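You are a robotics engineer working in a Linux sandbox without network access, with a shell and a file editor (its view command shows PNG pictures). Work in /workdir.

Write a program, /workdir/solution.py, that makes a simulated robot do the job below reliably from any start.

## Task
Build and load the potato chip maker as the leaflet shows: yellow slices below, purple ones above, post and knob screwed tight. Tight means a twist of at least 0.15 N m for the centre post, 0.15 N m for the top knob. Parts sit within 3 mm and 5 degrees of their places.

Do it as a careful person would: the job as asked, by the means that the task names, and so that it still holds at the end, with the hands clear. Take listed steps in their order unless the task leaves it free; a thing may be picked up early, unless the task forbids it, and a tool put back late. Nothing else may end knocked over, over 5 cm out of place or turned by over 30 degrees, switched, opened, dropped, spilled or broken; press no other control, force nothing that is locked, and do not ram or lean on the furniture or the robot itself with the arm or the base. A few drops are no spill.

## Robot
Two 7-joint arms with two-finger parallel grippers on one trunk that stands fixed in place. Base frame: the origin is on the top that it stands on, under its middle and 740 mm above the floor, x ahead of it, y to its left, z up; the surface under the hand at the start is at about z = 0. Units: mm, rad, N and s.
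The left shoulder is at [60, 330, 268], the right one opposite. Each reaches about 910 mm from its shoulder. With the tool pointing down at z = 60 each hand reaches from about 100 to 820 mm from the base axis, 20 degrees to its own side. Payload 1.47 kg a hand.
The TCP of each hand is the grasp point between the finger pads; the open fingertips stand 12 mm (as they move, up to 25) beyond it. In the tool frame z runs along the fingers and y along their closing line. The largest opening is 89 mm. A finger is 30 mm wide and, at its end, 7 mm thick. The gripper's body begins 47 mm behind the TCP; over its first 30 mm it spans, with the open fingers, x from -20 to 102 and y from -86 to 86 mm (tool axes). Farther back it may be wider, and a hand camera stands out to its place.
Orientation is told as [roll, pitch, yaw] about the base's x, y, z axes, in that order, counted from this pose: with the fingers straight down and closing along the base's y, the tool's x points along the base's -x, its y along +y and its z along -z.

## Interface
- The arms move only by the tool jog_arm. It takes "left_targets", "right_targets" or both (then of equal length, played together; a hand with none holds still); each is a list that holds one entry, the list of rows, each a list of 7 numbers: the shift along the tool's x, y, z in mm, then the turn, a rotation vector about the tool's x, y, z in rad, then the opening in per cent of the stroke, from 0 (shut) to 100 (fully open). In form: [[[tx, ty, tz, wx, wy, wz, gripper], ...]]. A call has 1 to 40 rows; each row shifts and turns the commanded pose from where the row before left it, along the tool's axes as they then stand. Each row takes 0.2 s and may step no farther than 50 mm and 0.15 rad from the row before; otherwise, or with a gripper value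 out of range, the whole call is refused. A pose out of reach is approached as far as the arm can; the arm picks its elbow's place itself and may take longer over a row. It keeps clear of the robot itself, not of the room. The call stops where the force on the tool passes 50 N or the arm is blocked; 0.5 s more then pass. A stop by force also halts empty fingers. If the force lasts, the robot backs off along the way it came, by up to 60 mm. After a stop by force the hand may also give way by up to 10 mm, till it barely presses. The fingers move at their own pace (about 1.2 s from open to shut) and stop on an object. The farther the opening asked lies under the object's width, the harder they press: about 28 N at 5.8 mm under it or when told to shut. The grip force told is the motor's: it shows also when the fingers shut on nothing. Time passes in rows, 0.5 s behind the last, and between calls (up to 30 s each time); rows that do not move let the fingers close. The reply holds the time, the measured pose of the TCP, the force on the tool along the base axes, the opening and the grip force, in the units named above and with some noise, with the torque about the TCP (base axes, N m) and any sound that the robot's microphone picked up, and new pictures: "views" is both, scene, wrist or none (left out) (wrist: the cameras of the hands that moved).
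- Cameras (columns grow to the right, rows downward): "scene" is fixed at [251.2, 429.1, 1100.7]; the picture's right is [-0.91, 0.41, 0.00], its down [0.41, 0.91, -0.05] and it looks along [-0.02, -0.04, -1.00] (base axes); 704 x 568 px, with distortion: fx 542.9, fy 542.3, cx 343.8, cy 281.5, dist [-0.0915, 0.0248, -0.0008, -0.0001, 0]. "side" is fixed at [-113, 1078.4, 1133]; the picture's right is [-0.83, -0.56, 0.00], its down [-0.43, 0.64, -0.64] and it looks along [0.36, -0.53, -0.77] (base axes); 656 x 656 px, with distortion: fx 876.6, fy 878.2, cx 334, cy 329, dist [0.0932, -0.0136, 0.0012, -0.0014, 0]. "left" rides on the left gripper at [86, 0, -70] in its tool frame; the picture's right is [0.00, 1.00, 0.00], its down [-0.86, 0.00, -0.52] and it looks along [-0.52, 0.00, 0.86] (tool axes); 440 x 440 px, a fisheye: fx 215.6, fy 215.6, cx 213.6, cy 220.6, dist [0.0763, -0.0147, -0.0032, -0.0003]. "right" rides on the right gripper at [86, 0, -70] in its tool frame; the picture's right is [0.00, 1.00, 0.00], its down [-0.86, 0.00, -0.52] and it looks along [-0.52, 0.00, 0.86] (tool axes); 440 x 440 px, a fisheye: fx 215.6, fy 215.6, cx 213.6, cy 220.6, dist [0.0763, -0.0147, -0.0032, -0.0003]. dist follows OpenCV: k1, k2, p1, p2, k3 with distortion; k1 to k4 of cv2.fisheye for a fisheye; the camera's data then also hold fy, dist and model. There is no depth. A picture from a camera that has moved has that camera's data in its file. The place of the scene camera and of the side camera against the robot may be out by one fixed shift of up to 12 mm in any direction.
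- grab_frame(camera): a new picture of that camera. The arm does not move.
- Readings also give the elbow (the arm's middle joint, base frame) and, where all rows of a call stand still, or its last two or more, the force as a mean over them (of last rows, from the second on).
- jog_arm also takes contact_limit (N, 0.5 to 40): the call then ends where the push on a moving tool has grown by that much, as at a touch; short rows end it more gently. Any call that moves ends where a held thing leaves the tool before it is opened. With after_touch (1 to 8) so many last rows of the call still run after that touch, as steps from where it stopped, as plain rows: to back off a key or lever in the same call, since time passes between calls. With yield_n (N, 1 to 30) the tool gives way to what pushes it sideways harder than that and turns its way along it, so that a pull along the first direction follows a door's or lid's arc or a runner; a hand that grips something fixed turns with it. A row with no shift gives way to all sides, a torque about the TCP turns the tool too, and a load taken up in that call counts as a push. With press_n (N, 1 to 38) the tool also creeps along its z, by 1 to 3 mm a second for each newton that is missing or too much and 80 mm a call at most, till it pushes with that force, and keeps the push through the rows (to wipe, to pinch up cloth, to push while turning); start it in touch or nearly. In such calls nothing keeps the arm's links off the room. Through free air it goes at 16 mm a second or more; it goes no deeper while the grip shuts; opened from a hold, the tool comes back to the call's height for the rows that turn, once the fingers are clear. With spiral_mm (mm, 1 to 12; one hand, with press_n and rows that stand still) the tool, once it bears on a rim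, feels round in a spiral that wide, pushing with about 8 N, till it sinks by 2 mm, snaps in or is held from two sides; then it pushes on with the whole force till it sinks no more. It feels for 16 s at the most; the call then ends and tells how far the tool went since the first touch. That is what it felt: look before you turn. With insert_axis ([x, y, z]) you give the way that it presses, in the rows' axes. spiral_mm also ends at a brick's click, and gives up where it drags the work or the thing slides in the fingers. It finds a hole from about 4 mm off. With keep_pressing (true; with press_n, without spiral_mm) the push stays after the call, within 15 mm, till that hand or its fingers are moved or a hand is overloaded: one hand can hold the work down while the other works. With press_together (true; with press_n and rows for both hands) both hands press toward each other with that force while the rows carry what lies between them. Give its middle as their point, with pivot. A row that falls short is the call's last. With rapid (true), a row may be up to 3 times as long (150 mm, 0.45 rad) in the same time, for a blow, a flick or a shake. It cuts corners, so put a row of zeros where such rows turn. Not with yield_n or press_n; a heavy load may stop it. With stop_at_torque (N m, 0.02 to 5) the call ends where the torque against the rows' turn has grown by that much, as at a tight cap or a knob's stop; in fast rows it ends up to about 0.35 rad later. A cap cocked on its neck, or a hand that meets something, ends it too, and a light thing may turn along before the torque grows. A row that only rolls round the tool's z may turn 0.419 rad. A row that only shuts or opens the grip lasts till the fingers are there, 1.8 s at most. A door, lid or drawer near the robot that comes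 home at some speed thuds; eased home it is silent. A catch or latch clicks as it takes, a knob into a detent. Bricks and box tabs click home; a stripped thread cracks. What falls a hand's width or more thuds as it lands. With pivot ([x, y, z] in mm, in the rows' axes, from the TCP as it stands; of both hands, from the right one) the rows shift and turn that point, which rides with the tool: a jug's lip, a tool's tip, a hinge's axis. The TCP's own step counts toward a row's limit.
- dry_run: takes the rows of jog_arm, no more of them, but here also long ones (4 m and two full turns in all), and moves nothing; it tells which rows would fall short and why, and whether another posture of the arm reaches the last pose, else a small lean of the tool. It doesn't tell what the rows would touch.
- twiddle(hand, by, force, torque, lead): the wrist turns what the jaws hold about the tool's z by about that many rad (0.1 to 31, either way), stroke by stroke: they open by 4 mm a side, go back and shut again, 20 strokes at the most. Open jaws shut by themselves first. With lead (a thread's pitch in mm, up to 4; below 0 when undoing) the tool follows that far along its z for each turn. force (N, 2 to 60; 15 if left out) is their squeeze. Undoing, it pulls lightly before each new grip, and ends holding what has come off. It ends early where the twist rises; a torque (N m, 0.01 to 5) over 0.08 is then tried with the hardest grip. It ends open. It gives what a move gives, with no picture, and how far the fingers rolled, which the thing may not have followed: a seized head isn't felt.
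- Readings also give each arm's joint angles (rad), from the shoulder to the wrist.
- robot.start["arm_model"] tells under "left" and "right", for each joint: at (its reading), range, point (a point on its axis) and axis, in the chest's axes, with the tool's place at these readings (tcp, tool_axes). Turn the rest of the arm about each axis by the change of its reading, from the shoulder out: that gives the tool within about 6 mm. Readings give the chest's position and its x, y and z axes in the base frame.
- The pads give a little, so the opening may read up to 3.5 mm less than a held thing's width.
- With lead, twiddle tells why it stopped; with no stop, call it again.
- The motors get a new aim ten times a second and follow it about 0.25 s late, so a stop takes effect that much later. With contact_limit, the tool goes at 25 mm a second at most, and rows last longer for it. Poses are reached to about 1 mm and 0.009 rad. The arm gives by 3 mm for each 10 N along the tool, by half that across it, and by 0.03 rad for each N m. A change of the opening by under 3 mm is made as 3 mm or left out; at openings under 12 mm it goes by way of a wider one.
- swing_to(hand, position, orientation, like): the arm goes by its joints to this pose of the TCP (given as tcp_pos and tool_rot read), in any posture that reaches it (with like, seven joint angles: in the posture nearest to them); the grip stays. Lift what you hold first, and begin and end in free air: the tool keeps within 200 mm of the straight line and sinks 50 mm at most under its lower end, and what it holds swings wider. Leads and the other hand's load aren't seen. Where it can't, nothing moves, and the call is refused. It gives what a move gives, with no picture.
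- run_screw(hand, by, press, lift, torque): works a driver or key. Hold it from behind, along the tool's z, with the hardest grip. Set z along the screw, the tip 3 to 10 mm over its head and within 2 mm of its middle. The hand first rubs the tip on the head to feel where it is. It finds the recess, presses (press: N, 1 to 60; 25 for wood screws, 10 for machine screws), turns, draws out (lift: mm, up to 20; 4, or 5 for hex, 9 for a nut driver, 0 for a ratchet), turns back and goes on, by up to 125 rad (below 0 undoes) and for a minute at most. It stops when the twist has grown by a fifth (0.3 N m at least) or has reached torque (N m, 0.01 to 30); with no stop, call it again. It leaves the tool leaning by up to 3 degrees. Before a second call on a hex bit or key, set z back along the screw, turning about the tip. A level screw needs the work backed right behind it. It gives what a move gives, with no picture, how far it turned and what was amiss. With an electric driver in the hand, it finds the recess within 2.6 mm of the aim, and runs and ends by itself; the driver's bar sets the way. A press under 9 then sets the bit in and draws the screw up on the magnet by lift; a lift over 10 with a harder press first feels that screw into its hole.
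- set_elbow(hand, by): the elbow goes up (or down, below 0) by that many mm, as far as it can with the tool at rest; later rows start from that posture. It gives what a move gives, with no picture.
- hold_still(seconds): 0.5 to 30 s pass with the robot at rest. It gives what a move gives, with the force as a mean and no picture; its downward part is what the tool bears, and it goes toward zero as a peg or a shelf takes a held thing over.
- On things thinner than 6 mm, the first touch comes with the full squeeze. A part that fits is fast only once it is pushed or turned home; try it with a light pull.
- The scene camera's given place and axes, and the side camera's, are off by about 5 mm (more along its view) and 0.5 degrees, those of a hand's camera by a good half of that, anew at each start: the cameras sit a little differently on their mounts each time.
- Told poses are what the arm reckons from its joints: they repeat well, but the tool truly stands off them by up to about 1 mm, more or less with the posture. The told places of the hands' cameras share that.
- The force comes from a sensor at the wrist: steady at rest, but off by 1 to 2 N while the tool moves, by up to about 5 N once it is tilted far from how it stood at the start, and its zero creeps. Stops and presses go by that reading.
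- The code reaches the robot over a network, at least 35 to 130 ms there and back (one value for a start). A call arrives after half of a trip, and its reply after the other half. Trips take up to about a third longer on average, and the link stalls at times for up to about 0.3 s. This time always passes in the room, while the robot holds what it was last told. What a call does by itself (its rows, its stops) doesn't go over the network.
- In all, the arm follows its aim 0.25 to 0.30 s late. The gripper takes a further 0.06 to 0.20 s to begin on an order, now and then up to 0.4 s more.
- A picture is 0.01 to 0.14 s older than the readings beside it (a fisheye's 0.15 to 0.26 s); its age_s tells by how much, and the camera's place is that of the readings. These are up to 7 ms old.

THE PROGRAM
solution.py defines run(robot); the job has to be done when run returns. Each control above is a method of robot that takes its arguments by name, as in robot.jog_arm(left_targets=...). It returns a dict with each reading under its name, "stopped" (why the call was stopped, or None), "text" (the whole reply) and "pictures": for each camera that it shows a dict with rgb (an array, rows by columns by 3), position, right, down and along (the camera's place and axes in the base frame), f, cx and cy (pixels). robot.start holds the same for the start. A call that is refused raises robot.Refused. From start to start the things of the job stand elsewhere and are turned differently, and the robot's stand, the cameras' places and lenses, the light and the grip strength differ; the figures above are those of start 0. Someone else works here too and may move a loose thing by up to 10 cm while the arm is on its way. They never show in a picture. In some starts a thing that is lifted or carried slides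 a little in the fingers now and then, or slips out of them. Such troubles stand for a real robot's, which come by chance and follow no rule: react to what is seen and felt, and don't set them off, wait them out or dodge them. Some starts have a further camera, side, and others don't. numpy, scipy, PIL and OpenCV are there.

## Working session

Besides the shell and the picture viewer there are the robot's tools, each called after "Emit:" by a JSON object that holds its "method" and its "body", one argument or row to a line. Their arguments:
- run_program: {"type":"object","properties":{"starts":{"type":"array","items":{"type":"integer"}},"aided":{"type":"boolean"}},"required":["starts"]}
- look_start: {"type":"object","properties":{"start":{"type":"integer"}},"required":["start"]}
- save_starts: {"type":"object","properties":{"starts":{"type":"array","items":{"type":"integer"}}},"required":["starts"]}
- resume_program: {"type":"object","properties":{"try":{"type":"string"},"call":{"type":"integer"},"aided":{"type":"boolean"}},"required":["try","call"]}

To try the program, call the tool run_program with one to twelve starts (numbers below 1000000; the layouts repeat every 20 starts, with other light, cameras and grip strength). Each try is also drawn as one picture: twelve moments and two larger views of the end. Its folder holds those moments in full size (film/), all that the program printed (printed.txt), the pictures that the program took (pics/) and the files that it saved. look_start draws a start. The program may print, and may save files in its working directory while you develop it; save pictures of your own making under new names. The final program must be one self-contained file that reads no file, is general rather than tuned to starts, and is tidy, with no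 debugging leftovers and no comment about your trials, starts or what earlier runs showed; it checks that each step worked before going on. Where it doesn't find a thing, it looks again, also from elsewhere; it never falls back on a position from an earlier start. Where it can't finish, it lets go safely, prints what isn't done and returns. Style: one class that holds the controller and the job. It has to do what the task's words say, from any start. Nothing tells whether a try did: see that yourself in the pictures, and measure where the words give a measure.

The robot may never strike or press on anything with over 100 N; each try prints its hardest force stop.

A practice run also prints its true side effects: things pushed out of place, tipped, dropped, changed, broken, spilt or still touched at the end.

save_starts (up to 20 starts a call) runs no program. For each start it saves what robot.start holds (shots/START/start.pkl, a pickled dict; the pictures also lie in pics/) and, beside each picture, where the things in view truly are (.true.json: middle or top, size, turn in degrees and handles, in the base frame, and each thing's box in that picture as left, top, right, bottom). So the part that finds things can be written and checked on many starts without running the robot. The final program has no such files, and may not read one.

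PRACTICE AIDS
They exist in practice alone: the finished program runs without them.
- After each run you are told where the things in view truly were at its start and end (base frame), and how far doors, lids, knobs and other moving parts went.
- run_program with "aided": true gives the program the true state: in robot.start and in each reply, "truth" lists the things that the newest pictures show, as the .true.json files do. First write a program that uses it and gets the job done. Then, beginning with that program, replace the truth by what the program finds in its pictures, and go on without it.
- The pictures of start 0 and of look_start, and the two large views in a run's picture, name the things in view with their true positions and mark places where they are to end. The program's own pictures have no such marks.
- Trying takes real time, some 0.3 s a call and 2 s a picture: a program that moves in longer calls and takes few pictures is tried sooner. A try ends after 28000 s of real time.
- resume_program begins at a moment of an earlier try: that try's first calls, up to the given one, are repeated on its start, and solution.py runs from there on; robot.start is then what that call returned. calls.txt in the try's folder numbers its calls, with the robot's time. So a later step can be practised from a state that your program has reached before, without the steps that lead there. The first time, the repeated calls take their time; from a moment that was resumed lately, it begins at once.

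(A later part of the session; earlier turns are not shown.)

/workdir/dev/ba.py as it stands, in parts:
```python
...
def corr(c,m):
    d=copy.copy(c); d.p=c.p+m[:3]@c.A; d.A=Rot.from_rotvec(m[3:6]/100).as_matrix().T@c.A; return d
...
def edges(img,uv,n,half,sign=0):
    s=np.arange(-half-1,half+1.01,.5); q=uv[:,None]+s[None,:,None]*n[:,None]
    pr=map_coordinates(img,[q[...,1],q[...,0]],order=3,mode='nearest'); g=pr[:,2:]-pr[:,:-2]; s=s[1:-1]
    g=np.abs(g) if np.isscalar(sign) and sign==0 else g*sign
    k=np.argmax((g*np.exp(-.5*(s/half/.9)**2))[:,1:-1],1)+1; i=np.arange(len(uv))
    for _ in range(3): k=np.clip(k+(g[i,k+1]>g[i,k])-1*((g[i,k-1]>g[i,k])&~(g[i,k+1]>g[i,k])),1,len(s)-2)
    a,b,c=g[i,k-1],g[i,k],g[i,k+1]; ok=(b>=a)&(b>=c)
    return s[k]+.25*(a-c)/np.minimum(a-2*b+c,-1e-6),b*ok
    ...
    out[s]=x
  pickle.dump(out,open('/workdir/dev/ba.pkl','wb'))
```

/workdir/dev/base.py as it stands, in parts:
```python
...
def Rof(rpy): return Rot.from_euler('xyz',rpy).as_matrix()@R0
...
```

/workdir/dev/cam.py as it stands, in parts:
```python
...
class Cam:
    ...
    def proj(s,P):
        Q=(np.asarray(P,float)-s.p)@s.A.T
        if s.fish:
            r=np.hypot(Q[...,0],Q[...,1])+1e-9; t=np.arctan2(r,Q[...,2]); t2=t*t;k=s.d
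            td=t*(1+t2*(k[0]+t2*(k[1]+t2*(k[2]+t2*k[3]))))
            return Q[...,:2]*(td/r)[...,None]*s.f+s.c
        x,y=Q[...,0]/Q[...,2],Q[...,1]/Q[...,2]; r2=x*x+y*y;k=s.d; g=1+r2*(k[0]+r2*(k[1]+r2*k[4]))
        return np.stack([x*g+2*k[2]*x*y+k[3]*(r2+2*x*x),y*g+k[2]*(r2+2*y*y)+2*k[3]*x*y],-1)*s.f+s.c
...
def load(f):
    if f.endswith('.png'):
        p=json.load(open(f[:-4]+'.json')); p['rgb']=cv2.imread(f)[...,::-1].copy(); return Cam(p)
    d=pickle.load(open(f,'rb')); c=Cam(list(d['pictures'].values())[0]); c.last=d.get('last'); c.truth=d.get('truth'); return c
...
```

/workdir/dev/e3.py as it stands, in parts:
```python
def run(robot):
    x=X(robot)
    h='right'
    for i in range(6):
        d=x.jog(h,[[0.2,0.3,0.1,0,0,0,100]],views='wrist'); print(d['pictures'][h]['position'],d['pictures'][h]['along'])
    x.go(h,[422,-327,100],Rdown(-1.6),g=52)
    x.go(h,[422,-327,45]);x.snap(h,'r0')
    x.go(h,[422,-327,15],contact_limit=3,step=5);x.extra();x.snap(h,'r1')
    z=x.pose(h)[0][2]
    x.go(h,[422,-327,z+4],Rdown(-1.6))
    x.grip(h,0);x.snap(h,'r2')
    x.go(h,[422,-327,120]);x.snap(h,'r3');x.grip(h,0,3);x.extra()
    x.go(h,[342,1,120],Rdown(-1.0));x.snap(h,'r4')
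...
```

View /workdir/v/a.png

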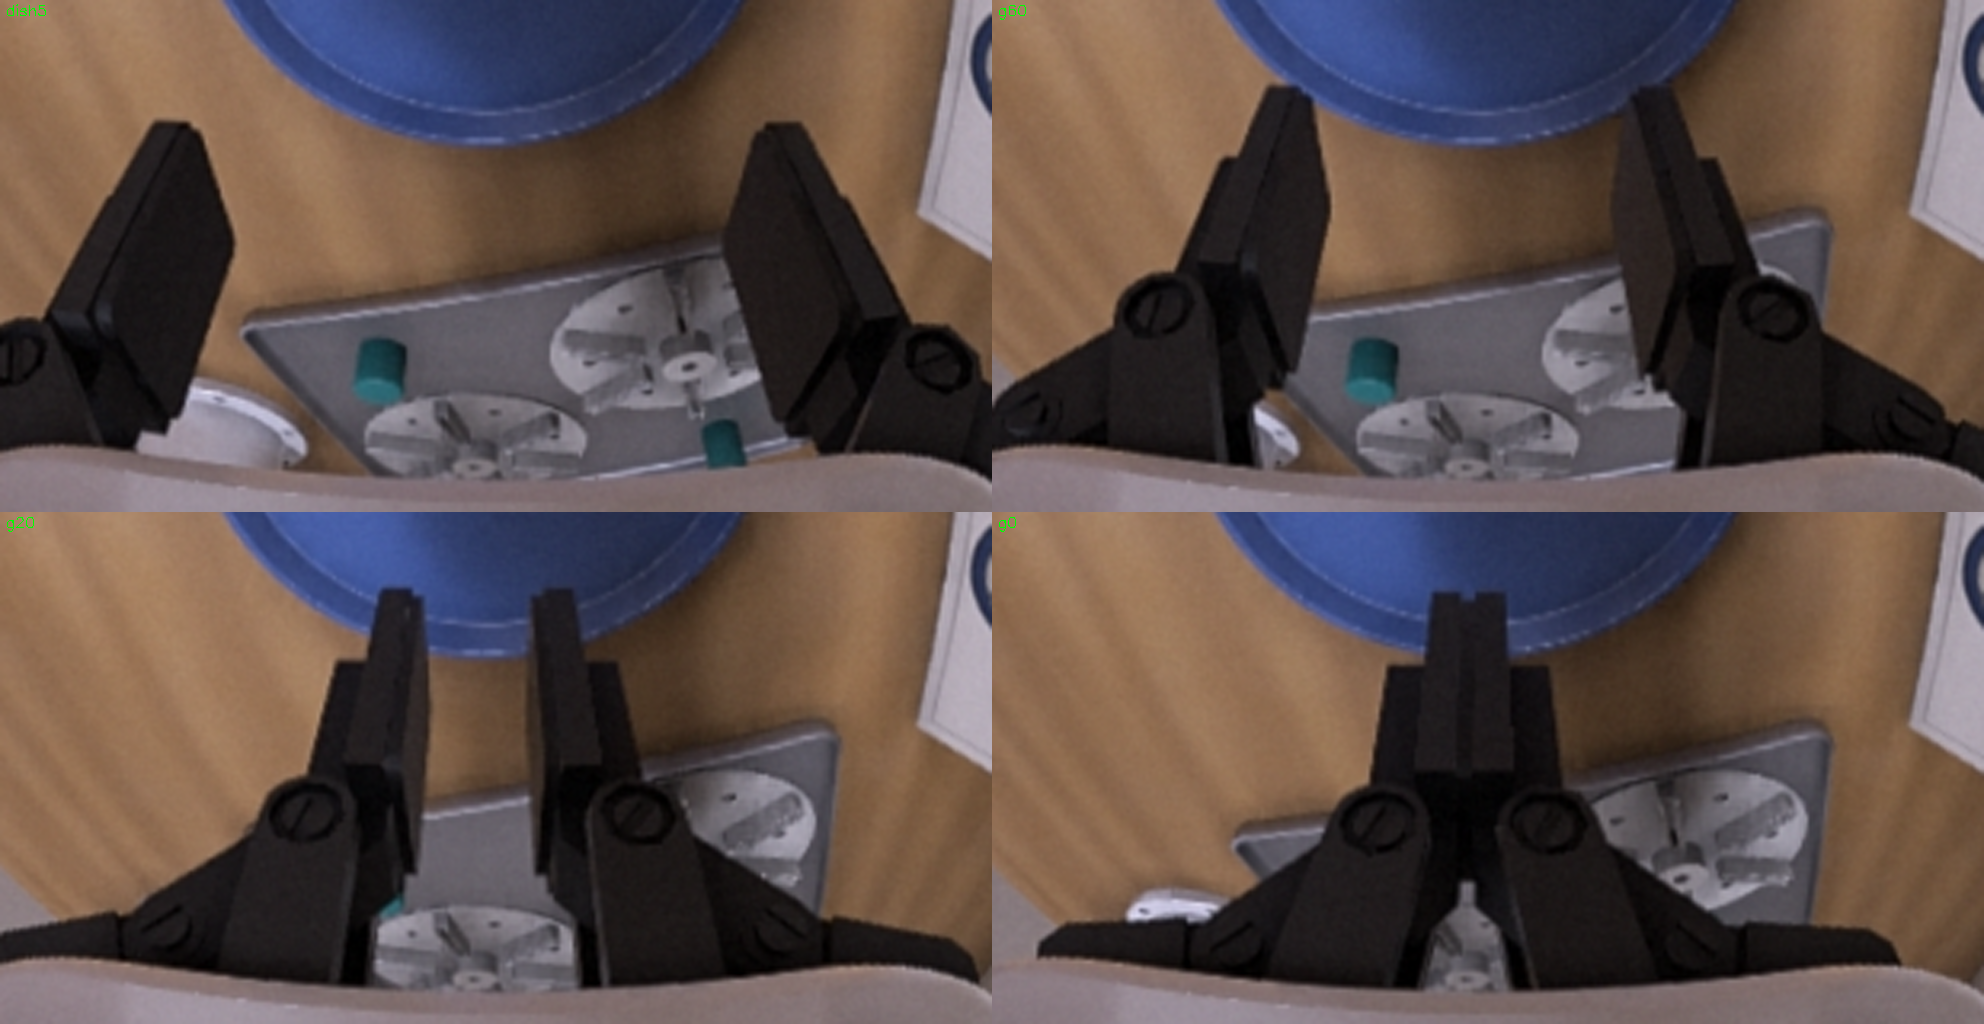

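View /workdir/v/b.png

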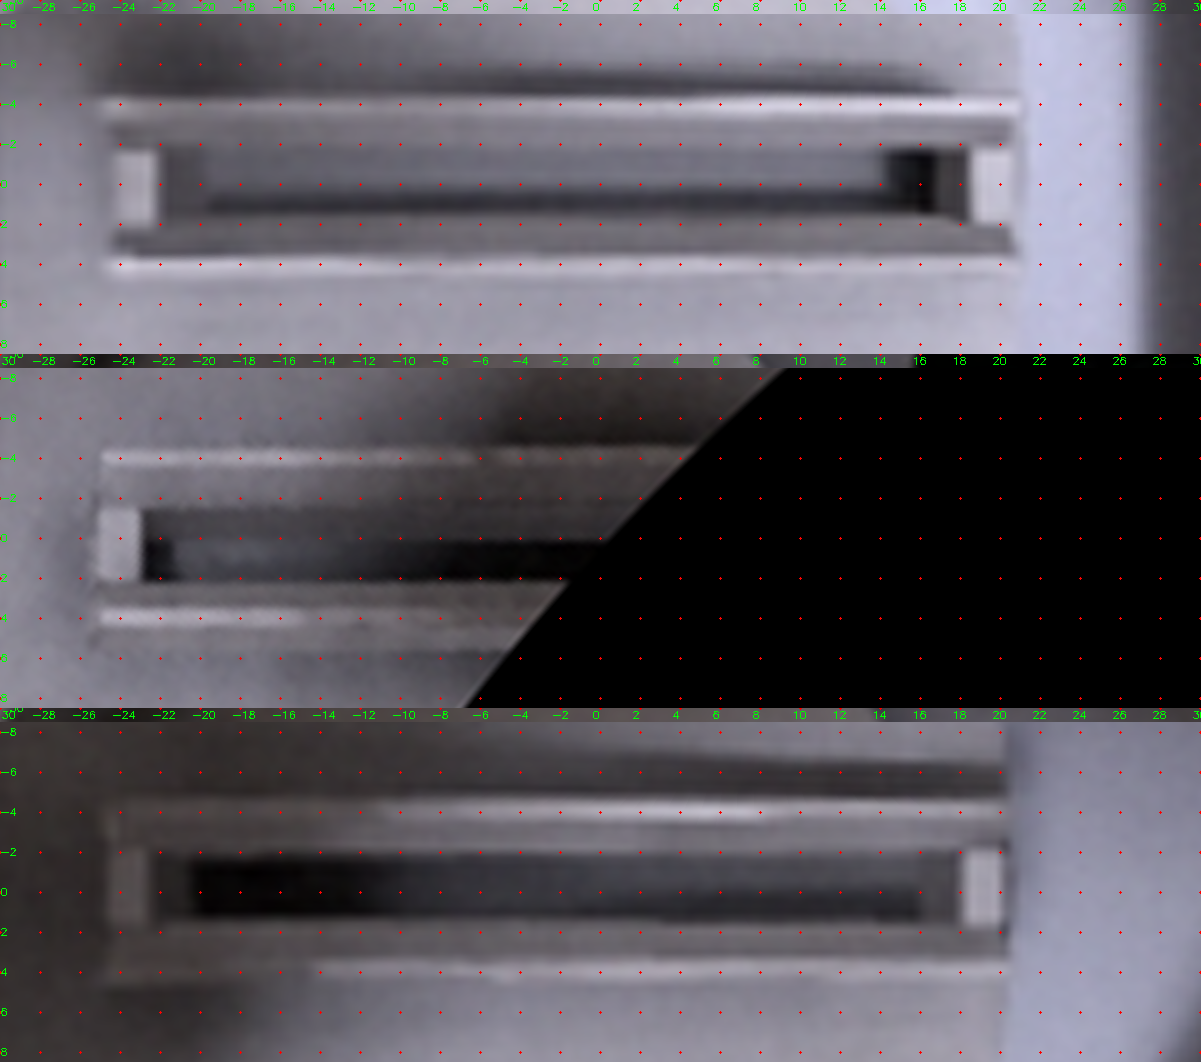

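```bash
cd /workdir; cat > dev/fing.py <<'EOF'
import sys;sys.path.insert(0,'dev')
from ba import *
from base import Rof
np.set_printoptions(suppress=True,precision=2,linewidth=200)
B=pickle.load(open('dev/ba.pkl','rb'))
sn,cs=.5174,.8557;nn=np.hypot(sn,cs);sn/=nn;cs/=nn
M=np.array([[0,1,0],[-cs,0,-sn],[-sn,0,cs]]);C=np.array([86,0,-70.])
def tool(c): R=c.A.T@M; return c.p-R@C,R
names=[f'dish{i}' for i in range(6)]+[f'ring{i}' for i in range(9)]+[f'post{i}' for i in range(4)]
for s in B:
    D=[]
    for n in names:
        c=load(f'runs/005_start{s}/{n}.pkl'); p,R=tool(c)
        D.append([*(p-c.last['right_tcp_pos']),*(1000*Rot.from_matrix(R@Rof(c.last['right_tool_rot']).T).as_rotvec())])
    D=np.array(D);print(s,D.mean(0),D.std(0))
    if s==8: print(D[:12].T)
def seg(a,b,n): t=np.linspace(0,1,n)[:,None]; return np.array(a)*(1-t)+np.array(b)*t,np.tile(np.subtract(b,a)/np.linalg.norm(np.subtract(b,a)),(n,1))
def fm(g,w):
    o=w/2;tip=g[0]
    L=[seg([15,o+3,tip],[15,o+6,tip],4),seg([15,o+g[1],tip-2],[15,o+g[1],tip-12],6)]
    if w>30: L+=[seg([-10,o,tip-g[2]],[10,o,tip-g[2]],8),seg([-g[3],o,tip-28],[-g[3],o,tip-5],8)]
    P=np.vstack([l[0] for l in L]);T=np.vstack([l[1] for l in L]);m=np.array([1,-1,1])
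    return np.vstack([P,P*m]),np.vstack([T,-T*m])
for nm in (['dish0','dish1','dish2','dish5','ring0','post0'],['g60'],['g40'],['g20'],['g0']):
  for s in B:
    V=[load(f'runs/005_start{s}/{n}.pkl') for n in nm]; w=V[0].last['right_width']
    g=np.array([12.5-42+np.sqrt(54.7**2-(35-(88.8-w)/2)**2),7,1,14,0])
    for half in (4,3,2,2):
        obs=[]
        for c in V:
            p,R=tool(c);cc=corr(c,B[s]);P,T=fm(g,w);P=P+[0,g[4],0];uv=cc.proj(p+P@R.T);t=cc.proj(p+(P+.01*T)@R.T)-uv;t/=np.linalg.norm(t,axis=1)[:,None]; n=np.stack([-t[:,1],t[:,0]],1)
            off,st=edges(cv2.GaussianBlur(c.rgb.astype(np.float32).mean(2),(0,0),.6),uv,n,half,-1); obs.append((cc,p,R,uv+off[:,None]*n,n))
        f=lambda g:np.concatenate([((cc.proj(p+(fm(g,w)[0]+[0,g[4],0])@R.T)-e)*n).sum(1) for cc,p,R,e,n in obs])
        g=least_squares(f,g,loss='cauchy',f_scale=.5).x
    print(s,w,g,np.median(abs(f(g))).round(2))
EOF
python3 dev/fing.py
```

```text
4 [-0.6   0.08  0.24  0.57 -0.27  2.11] [0.2  0.28 0.16 0.52 0.64 0.48]
8 [ 1.23  0.3   0.37 -0.69 -0.14 -0.8 ] [0.23 0.23 0.17 0.64 0.57 0.66]
[[ 0.75  1.08  1.26  1.21  1.51  1.22  1.22  0.73  1.44  1.14  1.37  1.48]
 [ 0.22  0.53  0.4   0.21  0.2   0.55  0.71  0.61  0.36 -0.1  -0.1  -0.02]
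 [ 0.31  0.45  0.78  0.35  0.34  0.51  0.33  0.63  0.3   0.1   0.15  0.33]
 [-0.76 -0.31  0.14 -0.64 -0.73 -0.82 -1.17 -1.21 -0.83 -1.24 -1.37 -1.67]
 [-0.4   1.58 -0.65 -0.54 -0.56 -0.61  0.04 -0.05  0.45 -0.66 -0.33 -0.29]
 [ 0.6  -1.51 -1.02 -1.04 -0.96 -1.55 -1.15 -2.08  0.39 -1.3  -0.7  -0.87]]
18 [ 0.21  0.88  0.28 -0.56  0.45  1.73] [0.2  0.26 0.16 0.72 0.6  0.58]
9 [-0.4   1.18  0.4  -0.44  0.37 -0.06] [0.22 0.25 0.13 0.63 0.69 0.49]
4 88.7 [ 9.61  7.47 -0.16 14.26 -0.03] 0.09
8 88.8 [10.22  7.51 -0.44 14.62  0.06] 0.07
18 88.8 [ 9.82  7.34 -0.14 14.17 -0.04] 0.1
9 88.8 [10.3   7.47 -0.26 14.52 -0.1 ] 0.11
4 52.7 [19.57  7.32  0.05 13.97 -0.13] 0.08
8 52.9 [20.29  7.34 -0.47 14.49  0.01] 0.09
18 52.9 [19.89  7.15 -0.01 13.92 -0.07] 0.1
9 52.9 [23.47  7.26  3.03 14.48 -0.1 ] 0.13
4 36.0 [21.86  7.16  0.05 14.28 -0.11] 0.1
8 36.1 [22.4   7.17 -0.88 14.81 -0.03] 0.1
18 36.1 [22.18  7.03  0.36 14.03 -0.06] 0.15
9 36.1 [22.44  7.15 -0.82 14.68 -0.13] 0.13
4 18.0 [22.58  7.03  1.   14.   -0.14] 0.04
8 17.9 [ 23.26   7.17 -23.77  14.    -0.02] 0.04
18 17.9 [22.65  7.08  1.   14.    0.02] 0.1
9 17.9 [23.19  7.17  1.   14.   -0.03] 0.1
4 0.0 [21.73  6.03  0.17 14.   -0.13] 0.06
8 0.0 [ 22.24   6.1  -25.25  14.    -0.03] 0.05
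18 0.0 [21.86  6.01  1.   14.    0.  ] 0.06
9 0.0 [22.07  6.13  1.03 14.   -0.06] 0.1
```

```bash
cd /workdir; cat > dev/p1_head.py <<'EOF'
"""Builds and loads the potato chip maker in the order of its leaflet.

Ring onto the dish's stud, six yellow slices, centre post, second ring, knob, six
purple slices. Things are located by fitting their outlines to the hand cameras'
pictures, and each camera is calibrated on the fingers that it sees. A pose is a
pair (position, rotation matrix) in the base frame. Units: mm, rad, N and N m.
"""
from types import SimpleNamespace

import cv2
import numpy as np
from scipy.spatial.transform import Rotation

# The parts. Heights count from a part's foot; a slice's pose is that of its middle.
DISH_R, DISH_RIM, DISH_FLOOR = 95.0, 19.7, 10.0
STUD_R, STUD_H, PITCH = 4.0, 31.0, 3.0
RING_R, PLATE_H, HUB_R, HUB_H, BORE_R = 76.0, 3.0, 15.0, 18.0, 4.5
SLOT_AT, SLOT_H, DRAIN_AT, DRAIN_R = 50.0, 16.0, 55.0, 3.8
POST_R, POST_H, KNOB_R, KNOB_H = 13.6, 58.0, 14.0, 26.0
SLICE_R, SLICE_T = 22.0, 3.0
RACK_HALF, RACK_H, RACK_SLICE_Z = (75.0, 130.0), 20.0, 28.0
RACK_SLOTS = np.array([[x, 44.0 * (k - 2.5), RACK_SLICE_Z] for x in (-40, 40) for k in range(6)])
SIXTH = np.pi / 3

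# The robot.
HANDS = ("left", "right")
SHOULDER = {"left": np.array([60.0, 330.0, 268.0]), "right": np.array([60.0, -330.0, 268.0])}
STROKE = 88.8
UP = np.array([0.0, 0.0, 1.0])
DOWN = np.diag([-1.0, 1.0, -1.0])
CAMERA = (np.array([86.0, 0.0, -70.0]),
          Rotation.from_matrix([[0, -0.8557, -0.5174], [1, 0, 0], [0, -0.5174, 0.8557]]).as_matrix())


# ---------------------------------------------------------------- geometry

def wrap(angle, period=2 * np.pi):
    return (angle + period / 2) % period - period / 2


def heading(angle):
    return np.stack([np.cos(angle), np.sin(angle), np.zeros_like(angle)], -1)


def bearing(vector):
    return float(np.arctan2(vector[1], vector[0]))


def flat(vector):
    """The level length of a vector."""
    return float(np.hypot(vector[0], vector[1]))


def at_height(point, z):
    return np.array([point[0], point[1], z], float)


def turned(rotvec):
    return Rotation.from_rotvec(rotvec).as_matrix()


def turn_between(first, second):
    """The rotation vector, in the first one's axes, that leads to the second."""
    return Rotation.from_matrix(first.T @ second).as_rotvec()


def slant(axis):
    """The angle between a direction and the vertical."""
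    return float(np.arctan2(flat(axis), axis[2]))


def compose(first, second):
    return first[0] + first[1] @ second[0], first[1] @ second[1]


def invert(pose):
    return -pose[1].T @ pose[0], pose[1].T


def apply(pose, points):
    return pose[0] + np.asarray(points, float) @ pose[1].T


def raised(pose, by):
    return pose[0] + by * UP, pose[1]


def upright(point, yaw=0.0):
    return np.asarray(point, float), turned(yaw * UP)


def tool_axes(yaw, lean=0.0):
    """Fingers down with the camera looking along yaw; lean raises the camera's side."""
    return Rotation.from_euler("ZY", [yaw, lean]).as_matrix() @ DOWN


def tip_length(width):
    """How far the fingertips stand beyond the TCP at this opening."""
    return float(np.sqrt(54.7 ** 2 - (35 - (STROKE - width) / 2) ** 2) - 29.4)

EOF
cat > dev/p2_vis.py <<'EOF'

# ---------------------------------------------------------------- cameras

def told_pose(picture):
    axes = np.array([picture["right"], picture["down"], picture["along"]], float).T
    return np.array(picture["position"], float), Rotation.from_matrix(axes).as_matrix()


def make_view(picture, pose):
    """A picture with its camera's pose and, per pixel, how much of each tint it has."""
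    rgb = cv2.GaussianBlur(np.asarray(picture["rgb"], np.float32), (0, 0), 0.7)
    r, g, b = np.moveaxis(rgb, 2, 0)
    total = r + g + b + 30
    tints = {"blue": (b - r) / total,
             "teal": (g - r - np.maximum(b - g, 0)) / total,
             "purple": (np.minimum(r, b) - g) / total,
             "yellow": (np.minimum(r, g) - b) / total,
             "dark": -0.2 * np.log(total)}
    view = SimpleNamespace(
        rgb=rgb, tints=tints, pose=pose, fisheye=picture.get("model") == "fisheye",
        focal=np.array([picture["f"], picture.get("fy", picture["f"])], float),
        centre=np.array([picture["cx"], picture["cy"]], float),
        dist=np.append(picture.get("dist", []), np.zeros(5))[:5],
        free=np.zeros(total.shape, np.uint8))
    view.free[3:-3, 3:-3] = 1
    if view.fisheye:
        rows, columns = np.indices(total.shape)
        view.free[np.hypot(columns - view.centre[0], rows - view.centre[1]) > 1.14 * view.focal[0]] = 0
    return view


def project(view, points):
    local = (np.asarray(points, float) - view.pose[0]) @ view.pose[1]
    k = view.dist
    if view.fisheye:
        radius = np.hypot(local[..., 0], local[..., 1]) + 1e-9
        angle = np.arctan2(radius, local[..., 2])
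        square = np.minimum(angle, 1.5) ** 2
        scale = angle * (1 + square * (k[0] + square * (k[1] + square * (k[2] + square * k[3])))) / radius
    else:
        depth = np.maximum(local[..., 2], 1.0)
        square = np.minimum((local[..., 0] ** 2 + local[..., 1] ** 2) / depth ** 2, 1.5)
        scale = (1 + square * (k[0] + square * (k[1] + square * k[4]))) / depth
    return local[..., :2] * scale[..., None] * view.focal + view.centre


def sample(image, pixels):
    """The image's values at a table of pixel positions; zero outside it."""
    pixels = np.ascontiguousarray(pixels, np.float32)
    return cv2.remap(image, pixels, None, cv2.INTER_LINEAR)


def in_sight(view, points):
    return sample(view.free, project(view, points)[None])[0] > 0


def paint(view, mask, points, value):
    """Fills the picture of a convex body into a mask."""
    pixels = np.clip(project(view, points), -2000, 2000)
    hull = cv2.convexHull(np.round(pixels * 8).astype(np.int32))
    cv2.fillConvexPoly(mask, hull, value, shift=3)


def hide_hand(view, tool, width):
    """Marks the pixels that the camera's own gripper covers."""
    inner, tip = width / 2, tip_length(width) - 1
    finger = [(x, inner + y, z) for x in (-16, 16) for y in (-0.7, 8.5) for z in (tip, -50)]
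    knuckle = [(x, inner + y, z) for x in (-13, 13) for y in (0, 16) for z in (tip - 14, -50)]
    links = [(x, y, z) for x in (-19, 19)
             for y, z in ((inner, tip - 36), (inner + 20, tip - 34), (inner + 62, -45), (max(inner - 12, 0), -55))]
    for side in (1, -1):
        for body in (finger, knuckle, links):
            paint(view, view.free, apply(tool, np.array(body) * [1, side, 1]), 0)
    for y in range(-90, 90, 15):
        paint(view, view.free, apply(tool, [(38, y + dy, z) for dy in (0, 15) for z in (-50, -80)]), 0)


def level_map(view, centre, half, step):
    """A level grid of points round a centre, and where the picture shows them."""
    ticks = np.arange(-half, half + step / 2, step)
    points = centre + np.stack([*np.meshgrid(ticks, ticks), np.zeros((len(ticks),) * 2)], -1)
    return points, project(view, points)


# ---------------------------------------------------------------- outlines
# An outline is a list of curves (points, tangents, tint) in the thing's own frame, as
# seen from an eye. The inside lies left of the tangent and has more of the tint.

def circle(centre, radius, count):
    angles = np.arange(count) * 2 * np.pi / count
    return np.asarray(centre, float) + radius * heading(angles), heading(angles + np.pi / 2)


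def line(start, end, count):
    along = np.subtract(end, start) / np.linalg.norm(np.subtract(end, start))
    return np.linspace(start, end, count), np.tile(along, (count, 1))


def cylinder(radius, low, high):
    return np.vstack([circle([0, 0, z], radius, 48)[0] for z in (low, high)])


def silhouette(body, eye, spacing=1.5):
    """The rim of a convex body, given by its corners."""
    ahead = body.mean(0) - eye
    across = np.cross(ahead, np.eye(3)[np.argmin(np.abs(ahead))])
    basis = np.array([across, np.cross(across, ahead), ahead])
    local = (body - eye) @ (basis / np.linalg.norm(basis, axis=1, keepdims=True)).T
    order = cv2.convexHull((1000 * local[:, :2] / local[:, 2:]).astype(np.float32), returnPoints=False)[:, 0]
    corners = body[np.append(order, order[0])]
    sides = np.diff(corners, axis=0)
    lengths = np.linalg.norm(sides, axis=1)
    ends = np.cumsum(lengths)
    marks = np.arange(spacing / 2, ends[-1], spacing)
    index = np.searchsorted(ends, marks)
    tangents = sides[index] / lengths[index, None]
    return corners[index + 1] - tangents * (ends[index] - marks)[:, None], tangents


def facing(curve, eye):
    """For a level curve: how far its outer side faces the eye, from -1 to 1."""
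    sight = eye - curve[0]
    return (np.cross(curve[1], UP) * sight).sum(1) / np.linalg.norm(sight, axis=1)


def part_of(curve, keep, tint=None):
    return curve[0][keep], curve[1][keep], tint


def finger_outline(_eye):
    inner = STROKE / 2
    edges = [line([15, inner + 3, 10], [15, inner + 6, 10], 6),
             line([15, inner + 7.45, 8], [15, inner + 7.45, -2], 10),
             line([-10, inner, 10.25], [10, inner, 10.25], 14),
             line([-14.4, inner, -18], [-14.4, inner, 5], 14)]
    mirror = np.array([1, -1, 1])
    return [(p, t, "dark") for p, t in edges] + [(p * mirror, -t * mirror, "dark") for p, t in edges]


def dish_outline(_eye):
    return [(*circle([0, 0, DISH_RIM], DISH_R + 0.15, 160), "blue")]


def ring_outline(eye, filled=(), hub=True):
    rim = circle([0, 0, PLATE_H], RING_R, 150)
    curves = [part_of(rim, facing(rim, eye) < 0.15),
              part_of((rim[0] - PLATE_H * UP, rim[1]), facing(rim, eye) >= 0.15)]
    if hub:
        curves += [(*circle([0, 0, HUB_H], HUB_R, 40), None)]
    for k in range(6):
        drain = circle(DRAIN_AT * heading((k + 0.5) * SIXTH) + PLATE_H * UP, DRAIN_R, 14)
        curves.append(part_of(drain, facing(drain, eye) > -0.15))
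        slot = upright(SLOT_AT * heading(k * SIXTH) + (SLOT_H - 3.5) * UP, k * SIXTH)
        sight = apply(invert(slot), eye)
        if k not in filled and abs(sight[1]) < 0.45 * sight[2]:
            for side in (1, -1):
                ends = apply(slot, [[17 * side, 1.9 * side, 0], [-17 * side, 1.9 * side, 0]])
                curves.append((*line(*ends, 12), "dark"))
    return curves


def rack_outline(_eye):
    corners = np.array([[x * RACK_HALF[0], y * RACK_HALF[1], RACK_H] for x, y in ((1, 1), (-1, 1), (-1, -1), (1, -1))])
    return [(*line(a + 0.03 * (b - a), b - 0.03 * (b - a), 40), "blue") for a, b in zip(corners, np.roll(corners, -1, 0))]


SLICE_BODY = cylinder(SLICE_R, -SLICE_T / 2, SLICE_T / 2)[:, [0, 2, 1]]
SOLIDS = {"post": ("teal", [cylinder(POST_R, 0.4, POST_H - 0.4), cylinder(STUD_R, POST_H, POST_H + STUD_H - 1.5)]),
          "knob": ("teal", [cylinder(KNOB_R, 0.4, KNOB_H - 0.4)]),
          "yellow": ("yellow", [SLICE_BODY]),
          "purple": ("purple", [SLICE_BODY])}


def solid_outline(kind):
    tint, bodies = SOLIDS[kind]
    return lambda eye: [(*silhouette(body, eye), tint) for body in bodies]


# ---------------------------------------------------------------- fitting

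def nearest_edges(view, pixels, normals, tint, reach):
    """How far along each normal the likeliest edge lies, and whether there is one."""
    steps = np.arange(-reach - 2, reach + 2.1, 0.5)
    probes = pixels[:, None] + steps[None, :, None] * normals[:, None]
    colours = sample(view.rgb, probes)
    slope = np.linalg.norm(colours[:, 4:-2] - colours[:, 2:-4], axis=2)
    worth = np.sqrt(slope / (colours[:, 3:-3].sum(2) + 60))
    if tint:
        amount = sample(view.tints[tint], probes)
        worth *= np.clip((amount[:, :-6] - amount[:, 6:]) / 0.06, 0, 1)
    worth *= sample(view.free, probes)[:, 3:-3]
    before, here, after = slope[:, :-2], slope[:, 1:-1], slope[:, 2:]
    worth = worth[:, 1:-1] * (here >= before) * (here > after)
    steps = steps[4:-4]
    best = np.arange(len(pixels)), np.argmax(worth * np.exp(-0.5 * (steps / reach) ** 2), 1)
    bend = np.minimum(before[best] - 2 * here[best] + after[best], -1e-6)
    return steps[best[1]] + 0.25 * (before[best] - after[best]) / bend, worth[best] > 0.1


def match_edges(view, outline, pose, reach):
    """The outline's points in sight, each with its normal and the edge found for it."""
    matches, total = [], 0
    for points, tangents, tint in outline(apply(invert(pose), view.pose[0])):
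        total += len(points)
        if len(points) == 0 or not (seen := in_sight(view, apply(pose, points))).any():
            continue
        pixels = project(view, apply(pose, points[seen]))
        along = project(view, apply(pose, points[seen] + 0.01 * tangents[seen])) - pixels
        normals = along[:, ::-1] * [-1, 1] / (np.linalg.norm(along, axis=1, keepdims=True) + 1e-12)
        offsets, found = nearest_edges(view, pixels, normals, tint, reach)
        matches.append((points[seen], normals, pixels + (offsets * found)[:, None] * normals, found))
    return [np.concatenate(column) for column in zip(*matches)], total


def fit(view, outline, pose, spread, reaches=(6, 4, 2.5, 2)):
    """Moves a pose until its outline lies on the picture's edges.

    spread is how unsure the pose is, along and about its own axes. The result holds
    the pose, the share of the outline in sight, and the share of that which matches.
    """
    spread = np.asarray(spread, float)
    change = np.zeros(6)

    def moved(by):
        return compose(pose, (by[:3] * spread[:3], turned(by[3:] * spread[3:])))

    for reach in reaches:
        matches, total = match_edges(view, outline, moved(change), reach)
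        if not matches:
            return SimpleNamespace(pose=pose, seen=0.0, match=0.0)
        points, normals, edges, found = matches

        def misses(by):
            return ((project(view, apply(moved(by), points)) - edges) * normals).sum(1)

        miss = misses(change)
        slopes = np.stack([(misses(change + nudge) - miss) / 1e-3 for nudge in 1e-3 * np.eye(6)], 1)
        for softness in (1.0, 0.5, 0.3, 0.25):
            weighted = slopes.T * found / (1 + (miss / (softness * reach)) ** 2)
            change = change - np.linalg.solve(weighted @ slopes + 2 * np.eye(6), weighted @ miss + 2 * change)
            miss = misses(change)
    return SimpleNamespace(pose=moved(change), seen=len(points) / total,
                           match=float(np.mean(found & (np.abs(miss) < 1.0))))


def fit_fingers(view, tool):
    """Where the open fingers truly stand in a hand camera's picture."""
    points, tangents = (np.vstack(column) for column in list(zip(*finger_outline(None)))[:2])
    along = project(view, apply(tool, points + 0.01 * tangents)) - project(view, apply(tool, points))
    normals = along[:, ::-1] * [-1, 1] / np.linalg.norm(along, axis=1, keepdims=True)
    shifts = np.mgrid[-9:10, -9:10, -20:21:2].reshape(3, -1).T @ view.pose[1].T
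    pixels = project(view, apply(tool, points) + shifts[:, None])
    contrast = sample(view.tints["dark"], pixels - 2 * normals) - sample(view.tints["dark"], pixels + 2 * normals)
    shift = shifts[np.argmax(np.minimum(contrast, 0.15).sum(1))]
    return fit(view, finger_outline, (tool[0] + shift, tool[1]), [5, 5, 5, 0.008, 0.008, 0.008], (3, 2, 2))


def peaks(score, points, count, apart):
    """The points with the highest scores that lie some cells apart."""
    score, found = score.copy(), []
    for _ in range(count):
        row, column = np.unravel_index(np.argmax(score), score.shape)
        found.append(points[row, column])
        cv2.circle(score, (int(column), int(row)), apart, -1e9, -1)
    return found


def circle_votes(view, image, centre, half, step, radius, soft):
    """How well a level circle fits the image's edges at each place round a centre."""
    points, pixels = level_map(view, centre, half + RING_R + 20, step)
    top = cv2.GaussianBlur(sample(image, pixels), (0, 0), 0.9)
    slope = cv2.Sobel(top, -1, 1, 0) + 1j * cv2.Sobel(top, -1, 0, 1)
    slope *= cv2.erode(sample(view.free, pixels), np.ones((5, 5)))
    field = slope ** 2 / (np.abs(slope) ** 2 + soft ** 2)
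    size = int(radius / step) + 3
    y, x = np.mgrid[-size:size + 1, -size:size + 1]
    kernel = np.exp(-0.5 * ((np.hypot(x, y) - radius / step) / 0.8) ** 2 + 2j * np.arctan2(y, x))
    kernel /= np.abs(kernel).sum()
    votes = sum(cv2.filter2D(part(field).astype(np.float32), -1, part(kernel).astype(np.float32),
                             borderType=cv2.BORDER_CONSTANT) for part in (np.real, np.imag))
    return np.where(np.abs(points - centre).max(2) <= half, votes, -1).astype(np.float32), points


def find_dish(view, near, half):
    votes, points = circle_votes(view, view.tints["blue"], at_height(near, DISH_RIM), half, 3.0, DISH_R, 0.15)
    fits = [fit(view, dish_outline, upright(at_height(point, 0)), [9, 9, 1, 0, 0, 0], (8, 4, 2.5, 2))
            for point in peaks(votes, points, 3, 4)]
    fits = [one for one in fits if one.seen > 0.3 and one.match > 0.5]
    return max(fits, key=lambda one: one.match * one.seen, default=None)


def slot_bearing(view, foot):
    """The direction of a level ring's slots, from the edges that run outward."""
    angles = np.radians(np.arange(360.0))
    pixels = project(view, foot + (SLOT_H - 3) * UP + np.arange(32, 69, 2.0)[:, None, None] * heading(angles))
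    dark = sample(view.tints["dark"], pixels)
    free = cv2.erode(sample(view.free, pixels), np.ones((1, 5)))
    edges = np.minimum(np.abs(np.roll(dark, 1, 1) - np.roll(dark, -1, 1)), 0.04) * free
    profile = edges.reshape(-1, 60).sum(0) / (free.reshape(-1, 60).sum(0) + 1e-6)
    return float(np.angle((profile * np.exp(6j * angles[:60])).sum()) / 6)


def find_rings(view, near, half):
    """The level rings with their foot about as high as near, the best match first."""
    votes = 0
    for radius, height, weight in ((RING_R, PLATE_H - 1, 1.0), (HUB_R, HUB_H, 0.6), (BORE_R, HUB_H, 0.3)):
        more, points = circle_votes(view, view.tints["dark"], near + height * UP, half, 2.0, radius, 0.04)
        votes = votes + weight * more
    rings = []
    for point in peaks(votes, points, 3 if half < 200 else 6, 3):
        foot = at_height(point, near[2])
        yaw = slot_bearing(view, foot)
        fits = [fit(view, ring_outline, upright(foot, yaw + off), [4, 4, 1, 0, 0, 0.06], (4, 3, 2, 2))
                for off in (-0.06, 0, 0.06)]
        rings.append(max(fits, key=lambda one: one.match))
    rings = sorted((one for one in rings if one.seen > 0.4 and one.match > 0.55), key=lambda one: -one.match)
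    return [one for k, one in enumerate(rings) if all(flat(one.pose[0] - other.pose[0]) > 60 for other in rings[:k])]


def cover(view, kind, pose):
    """The pixels in sight that a solid would cover."""
    mask = np.zeros_like(view.free)
    for body in SOLIDS[kind][1]:
        paint(view, mask, apply(pose, body), 1)
    return mask * view.free > 0


def find_standing(view, kind, near, half):
    """The post or the knob, standing with its foot about as high as near."""
    radius, height = (POST_R, POST_H) if kind == "post" else (KNOB_R, KNOB_H)
    teal = np.clip(view.tints["teal"] / 0.05 - 0.5, 0, 1) * view.free
    score = 0
    for z in np.linspace(0, height, 4):
        points, pixels = level_map(view, near + z * UP, half, 2.0)
        score = score + cv2.GaussianBlur(sample(teal, pixels), (0, 0), radius / 4) / 4
    if score.max() < 0.4:
        return None
    fits = [fit(view, solid_outline(kind), upright(at_height(point, near[2])), [6, 6, 0.3, 0, 0, 0], (8, 4, 2.5, 2))
            for point in peaks(score, points, 3, 30)]
    fits = [one for one in fits if one.seen > 0.5 and one.match > 0.65]
    return max(fits, key=lambda one: one.match, default=None)


def find_rack(view, near, half):
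    step = 5.0
    points, pixels = level_map(view, at_height(near, RACK_H), half + 160, step)
    free = sample(view.free, pixels).astype(np.float32)
    top = cv2.GaussianBlur(sample(np.minimum(view.tints["blue"], 0.03), pixels), (0, 0), 1.0)
    slopes = [np.clip(cv2.Sobel(top, -1, *order), -0.3, 0.3) * cv2.erode(free, np.ones((5, 5))) for order in ((1, 0), (0, 1))]
    corners = np.array([[x * RACK_HALF[0], y * RACK_HALF[1], 0] for x, y in ((1, 1), (-1, 1), (-1, -1), (1, -1))])
    guesses = []
    for yaw in np.radians(np.arange(0, 180, 4.0)):
        shape = np.zeros((71, 71), np.float32)
        cv2.fillConvexPoly(shape, np.round((apply(upright([0, 0, 0], yaw), corners)[:, :2] / step + 35) * 8).astype(np.int32), 1, shift=3)
        score = sum(cv2.filter2D(slope, -1, cv2.Sobel(shape, -1, *order), borderType=cv2.BORDER_CONSTANT)
                    for slope, order in zip(slopes, ((1, 0), (0, 1))))
        score[np.abs(points - near)[..., :2].max(2) > half] = 0
        guesses.append((float(score.max()), upright(at_height(peaks(score, points, 1, 1)[0], 0), yaw)))
    guesses.sort(key=lambda guess: -guess[0])
    fits = [fit(view, rack_outline, pose, [8, 8, 1, 0, 0, 0.06], (9, 5, 3, 2)) for _, pose in guesses[:3]]
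    fits = [one for one in fits if one.seen > 0.4 and one.match > 0.65]
    return max(fits, key=lambda one: one.match * one.seen, default=None)


def slice_tints(view, pose):
    """How yellow and how purple the upper part of a standing slice looks, if in sight."""
    spots = np.array([[x, 0, z] for x in (-10, -5, 0, 5, 10) for z in (6, 11, 16)], float)
    if not in_sight(view, apply(pose, spots)).all():
        return None
    pixels = project(view, apply(pose, spots + np.array([-2, -1, 0, 1, 2])[:, None, None] * [0, 1, 0]))
    return {tint: float(np.median(sample(view.tints[tint], pixels), 1).max()) for tint in ("yellow", "purple")}

EOF
cat > dev/lib.py <<'EOF'
import pickle,json,glob,time
exec(open('/workdir/dev/p1_head.py').read()+open('/workdir/dev/p2_vis.py').read())
np.set_printoptions(suppress=True,precision=2,linewidth=220)
def calib(pic):
    told=told_pose(pic); tool=compose(told,invert(CAMERA)); f=fit_fingers(make_view(pic,told),tool)
    return compose(invert(f.pose),told),f.match
def hview(pic,mount,width):
    tool=compose(told_pose(pic),invert(CAMERA)); v=make_view(pic,compose(tool,mount)); hide_hand(v,tool,width); v.tool=tool; return v
def pk(f):
    d=pickle.load(open(f,'rb')); h,p=list(d['pictures'].items())[0]; return p,d['last'].get(h+'_width'),d
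def truth(s):
    T={}
    for f in glob.glob(f'/workdir/shots/{s}/pics/*.true.json'):
        for t in json.load(open(f))['things']: T[(t['name'],tuple(t['centre']))]=t
    return list(T.values())
def draw(v,items,sc=2):
    im=v.rgb.copy(); im[v.free==0]*=0.6; im=cv2.resize(im.astype(np.uint8),None,fx=sc,fy=sc,interpolation=cv2.INTER_CUBIC)
    for ol,pose in items:
        for P,T,t in ol(apply(invert(pose),v.pose[0])):
            if len(P):
                for u in project(v,apply(pose,P)): cv2.circle(im,tuple(np.round((u+.5)*sc-.5).astype(int).tolist()),1,(255,0,0),-1)
    return im[...,::-1]
def tile(ims,cols,name):
    ims=list(ims)
    while len(ims)%cols: ims.append(ims[0]*0)
    cv2.imwrite(f'/workdir/v/{name}.png',np.vstack([np.hstack(ims[i:i+cols]) for i in range(0,len(ims),cols)]))
EOF
cat > dev/t1.py <<'EOF'
from lib import *
import lib
B=pickle.load(open('/workdir/dev/ba.pkl','rb'))
ims=[]
for s in B:
    x=B[s]; ref=compose(CAMERA,(x[:3],turned(x[3:6]/100))); d=f'/workdir/runs/005_start{s}/'
    for n in ['dish0','dish5','post0']:
        m,q=calib(pk(d+n+'.pkl')[0]); e=compose(m,invert(ref)); print(s,n,round(q,2),apply(e,[0,0,25])-[0,0,25],apply(e,[0,0,70])-[0,0,70],1000*Rotation.from_matrix(e[1]).as_rotvec())
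    T=truth(s); po=[t for t in T if 'post' in t['name']][0]['centre']
    for kind,names in (('post',['post0','post1','post2','post3']),('knob',['knob0','knob1'])):
      for n in names:
        p,w,_=pk(d+n+'.pkl'); v=hview(p,ref,w); f=find_standing(v,kind,at_height(v.tool[0],4+x[9]),120)
        print('  ',n,f and (f.pose[0]-(po if kind=='post' else 0),round(f.seen,2),round(f.match,2)))
        if s==8: ims.append(draw(v,[(solid_outline(kind),f.pose)] if f else [],3)[250:1150,490:800])
tile(ims,6,'a')
EOF
cd dev; python3 t1.py
```

```text
4 dish0 0.2 [16.64  3.87 -8.3 ] [16.53  3.91 -8.3 ] [-0.95 -2.52  6.94]
4 dish5 0.11 [-7.2  -8.4   1.51] [-7.32 -8.36  1.51] [-1.06 -2.66  7.11]
4 post0 0.03 [ 22.39   0.23 -17.57] [ 22.28   0.28 -17.57] [-1.19 -2.57  7.09]
   post0 (array([ -0.32,  -0.07, -44.11]), 1.0, 0.78)
   post1 (array([ -0.3 ,   0.04, -44.2 ]), 1.0, 0.83)
   post2 (array([ -0.51,   0.24, -44.25]), 1.0, 0.88)
   post3 (array([ -0.76,   0.8 , -44.04]), 1.0, 0.68)
   knob0 (array([ 258.09, -281.24,    4.97]), 1.0, 1.0)
   knob1 (array([ 258.34, -281.24,    4.89]), 1.0, 0.87)
8 dish0 0.12 [ 15.74   2.9  -16.  ] [ 15.76   2.73 -16.  ] [3.77 0.49 3.29]
8 dish5 0.1 [ 18.11   0.53 -16.01] [ 18.15   0.36 -16.01] [3.78 0.75 2.98]
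8 post0 0.05 [ 13.46  -1.72 -17.04] [ 13.48  -1.88 -17.04] [3.7  0.45 3.31]
   post0 (array([  1.11,  -0.42, -44.39]), 1.0, 0.78)
   post1 (array([  1.03,  -0.14, -44.52]), 1.0, 0.81)
   post2 (array([  1.05,   0.02, -44.54]), 1.0, 0.9)
   post3 (array([  0.71,  -0.07, -44.39]), 1.0, 0.76)
   knob0 (array([ 214.5 , -245.87,    4.66]), 1.0, 0.96)
   knob1 (array([ 214.21, -245.61,    4.56]), 1.0, 0.96)
18 dish0 0.22 [ 0.78 -7.33 10.05] [ 0.69 -7.39 10.05] [ 1.29 -2.   -4.62]
18 dish5 0.12 [-3.34 10.11 24.82] [-3.42 10.06 24.82] [ 1.26 -1.77 -5.04]
18 post0 0.15 [-10.22  10.85  -2.08] [-10.32  10.8   -2.08] [ 0.92 -2.22 -5.18]
   post0 (array([  0.25,   0.59, -44.57]), 1.0, 0.76)
   post1 (array([  0.2 ,   0.39, -44.63]), 1.0, 0.83)
   post2 (array([  0.03,   0.69, -44.67]), 1.0, 0.87)
   post3 None
   knob0 (array([ 243.43, -275.3 ,    4.49]), 1.0, 1.0)
   knob1 (array([ 243.5 , -275.32,    4.46]), 1.0, 0.85)
9 dish0 0.15 [ 18.56   3.22 -11.03] [ 18.45   3.14 -11.03] [ 1.93 -2.55 -1.42]
9 dish5 0.14 [-12.93  -0.1   15.24] [-13.05  -0.27  15.24] [ 3.96 -2.55 -3.24]
9 post0 0.19 [-7.67 12.53 -1.48] [-7.78 12.44 -1.48] [ 2.   -2.6  -2.05]
   post0 (array([ -0.09,   0.7 , -44.48]), 1.0, 0.78)
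   post1 (array([ -0.47,   0.74, -44.55]), 1.0, 0.77)
   post2 (array([ -0.34,   1.03, -44.63]), 1.0, 0.88)
   post3 (array([ -0.41,   0.64, -44.41]), 1.0, 0.71)
   knob0 (array([ 278.07, -112.63,    4.63]), 1.0, 1.0)
   knob1 (array([ 278.24, -112.72,    4.59]), 1.0, 0.84)
```

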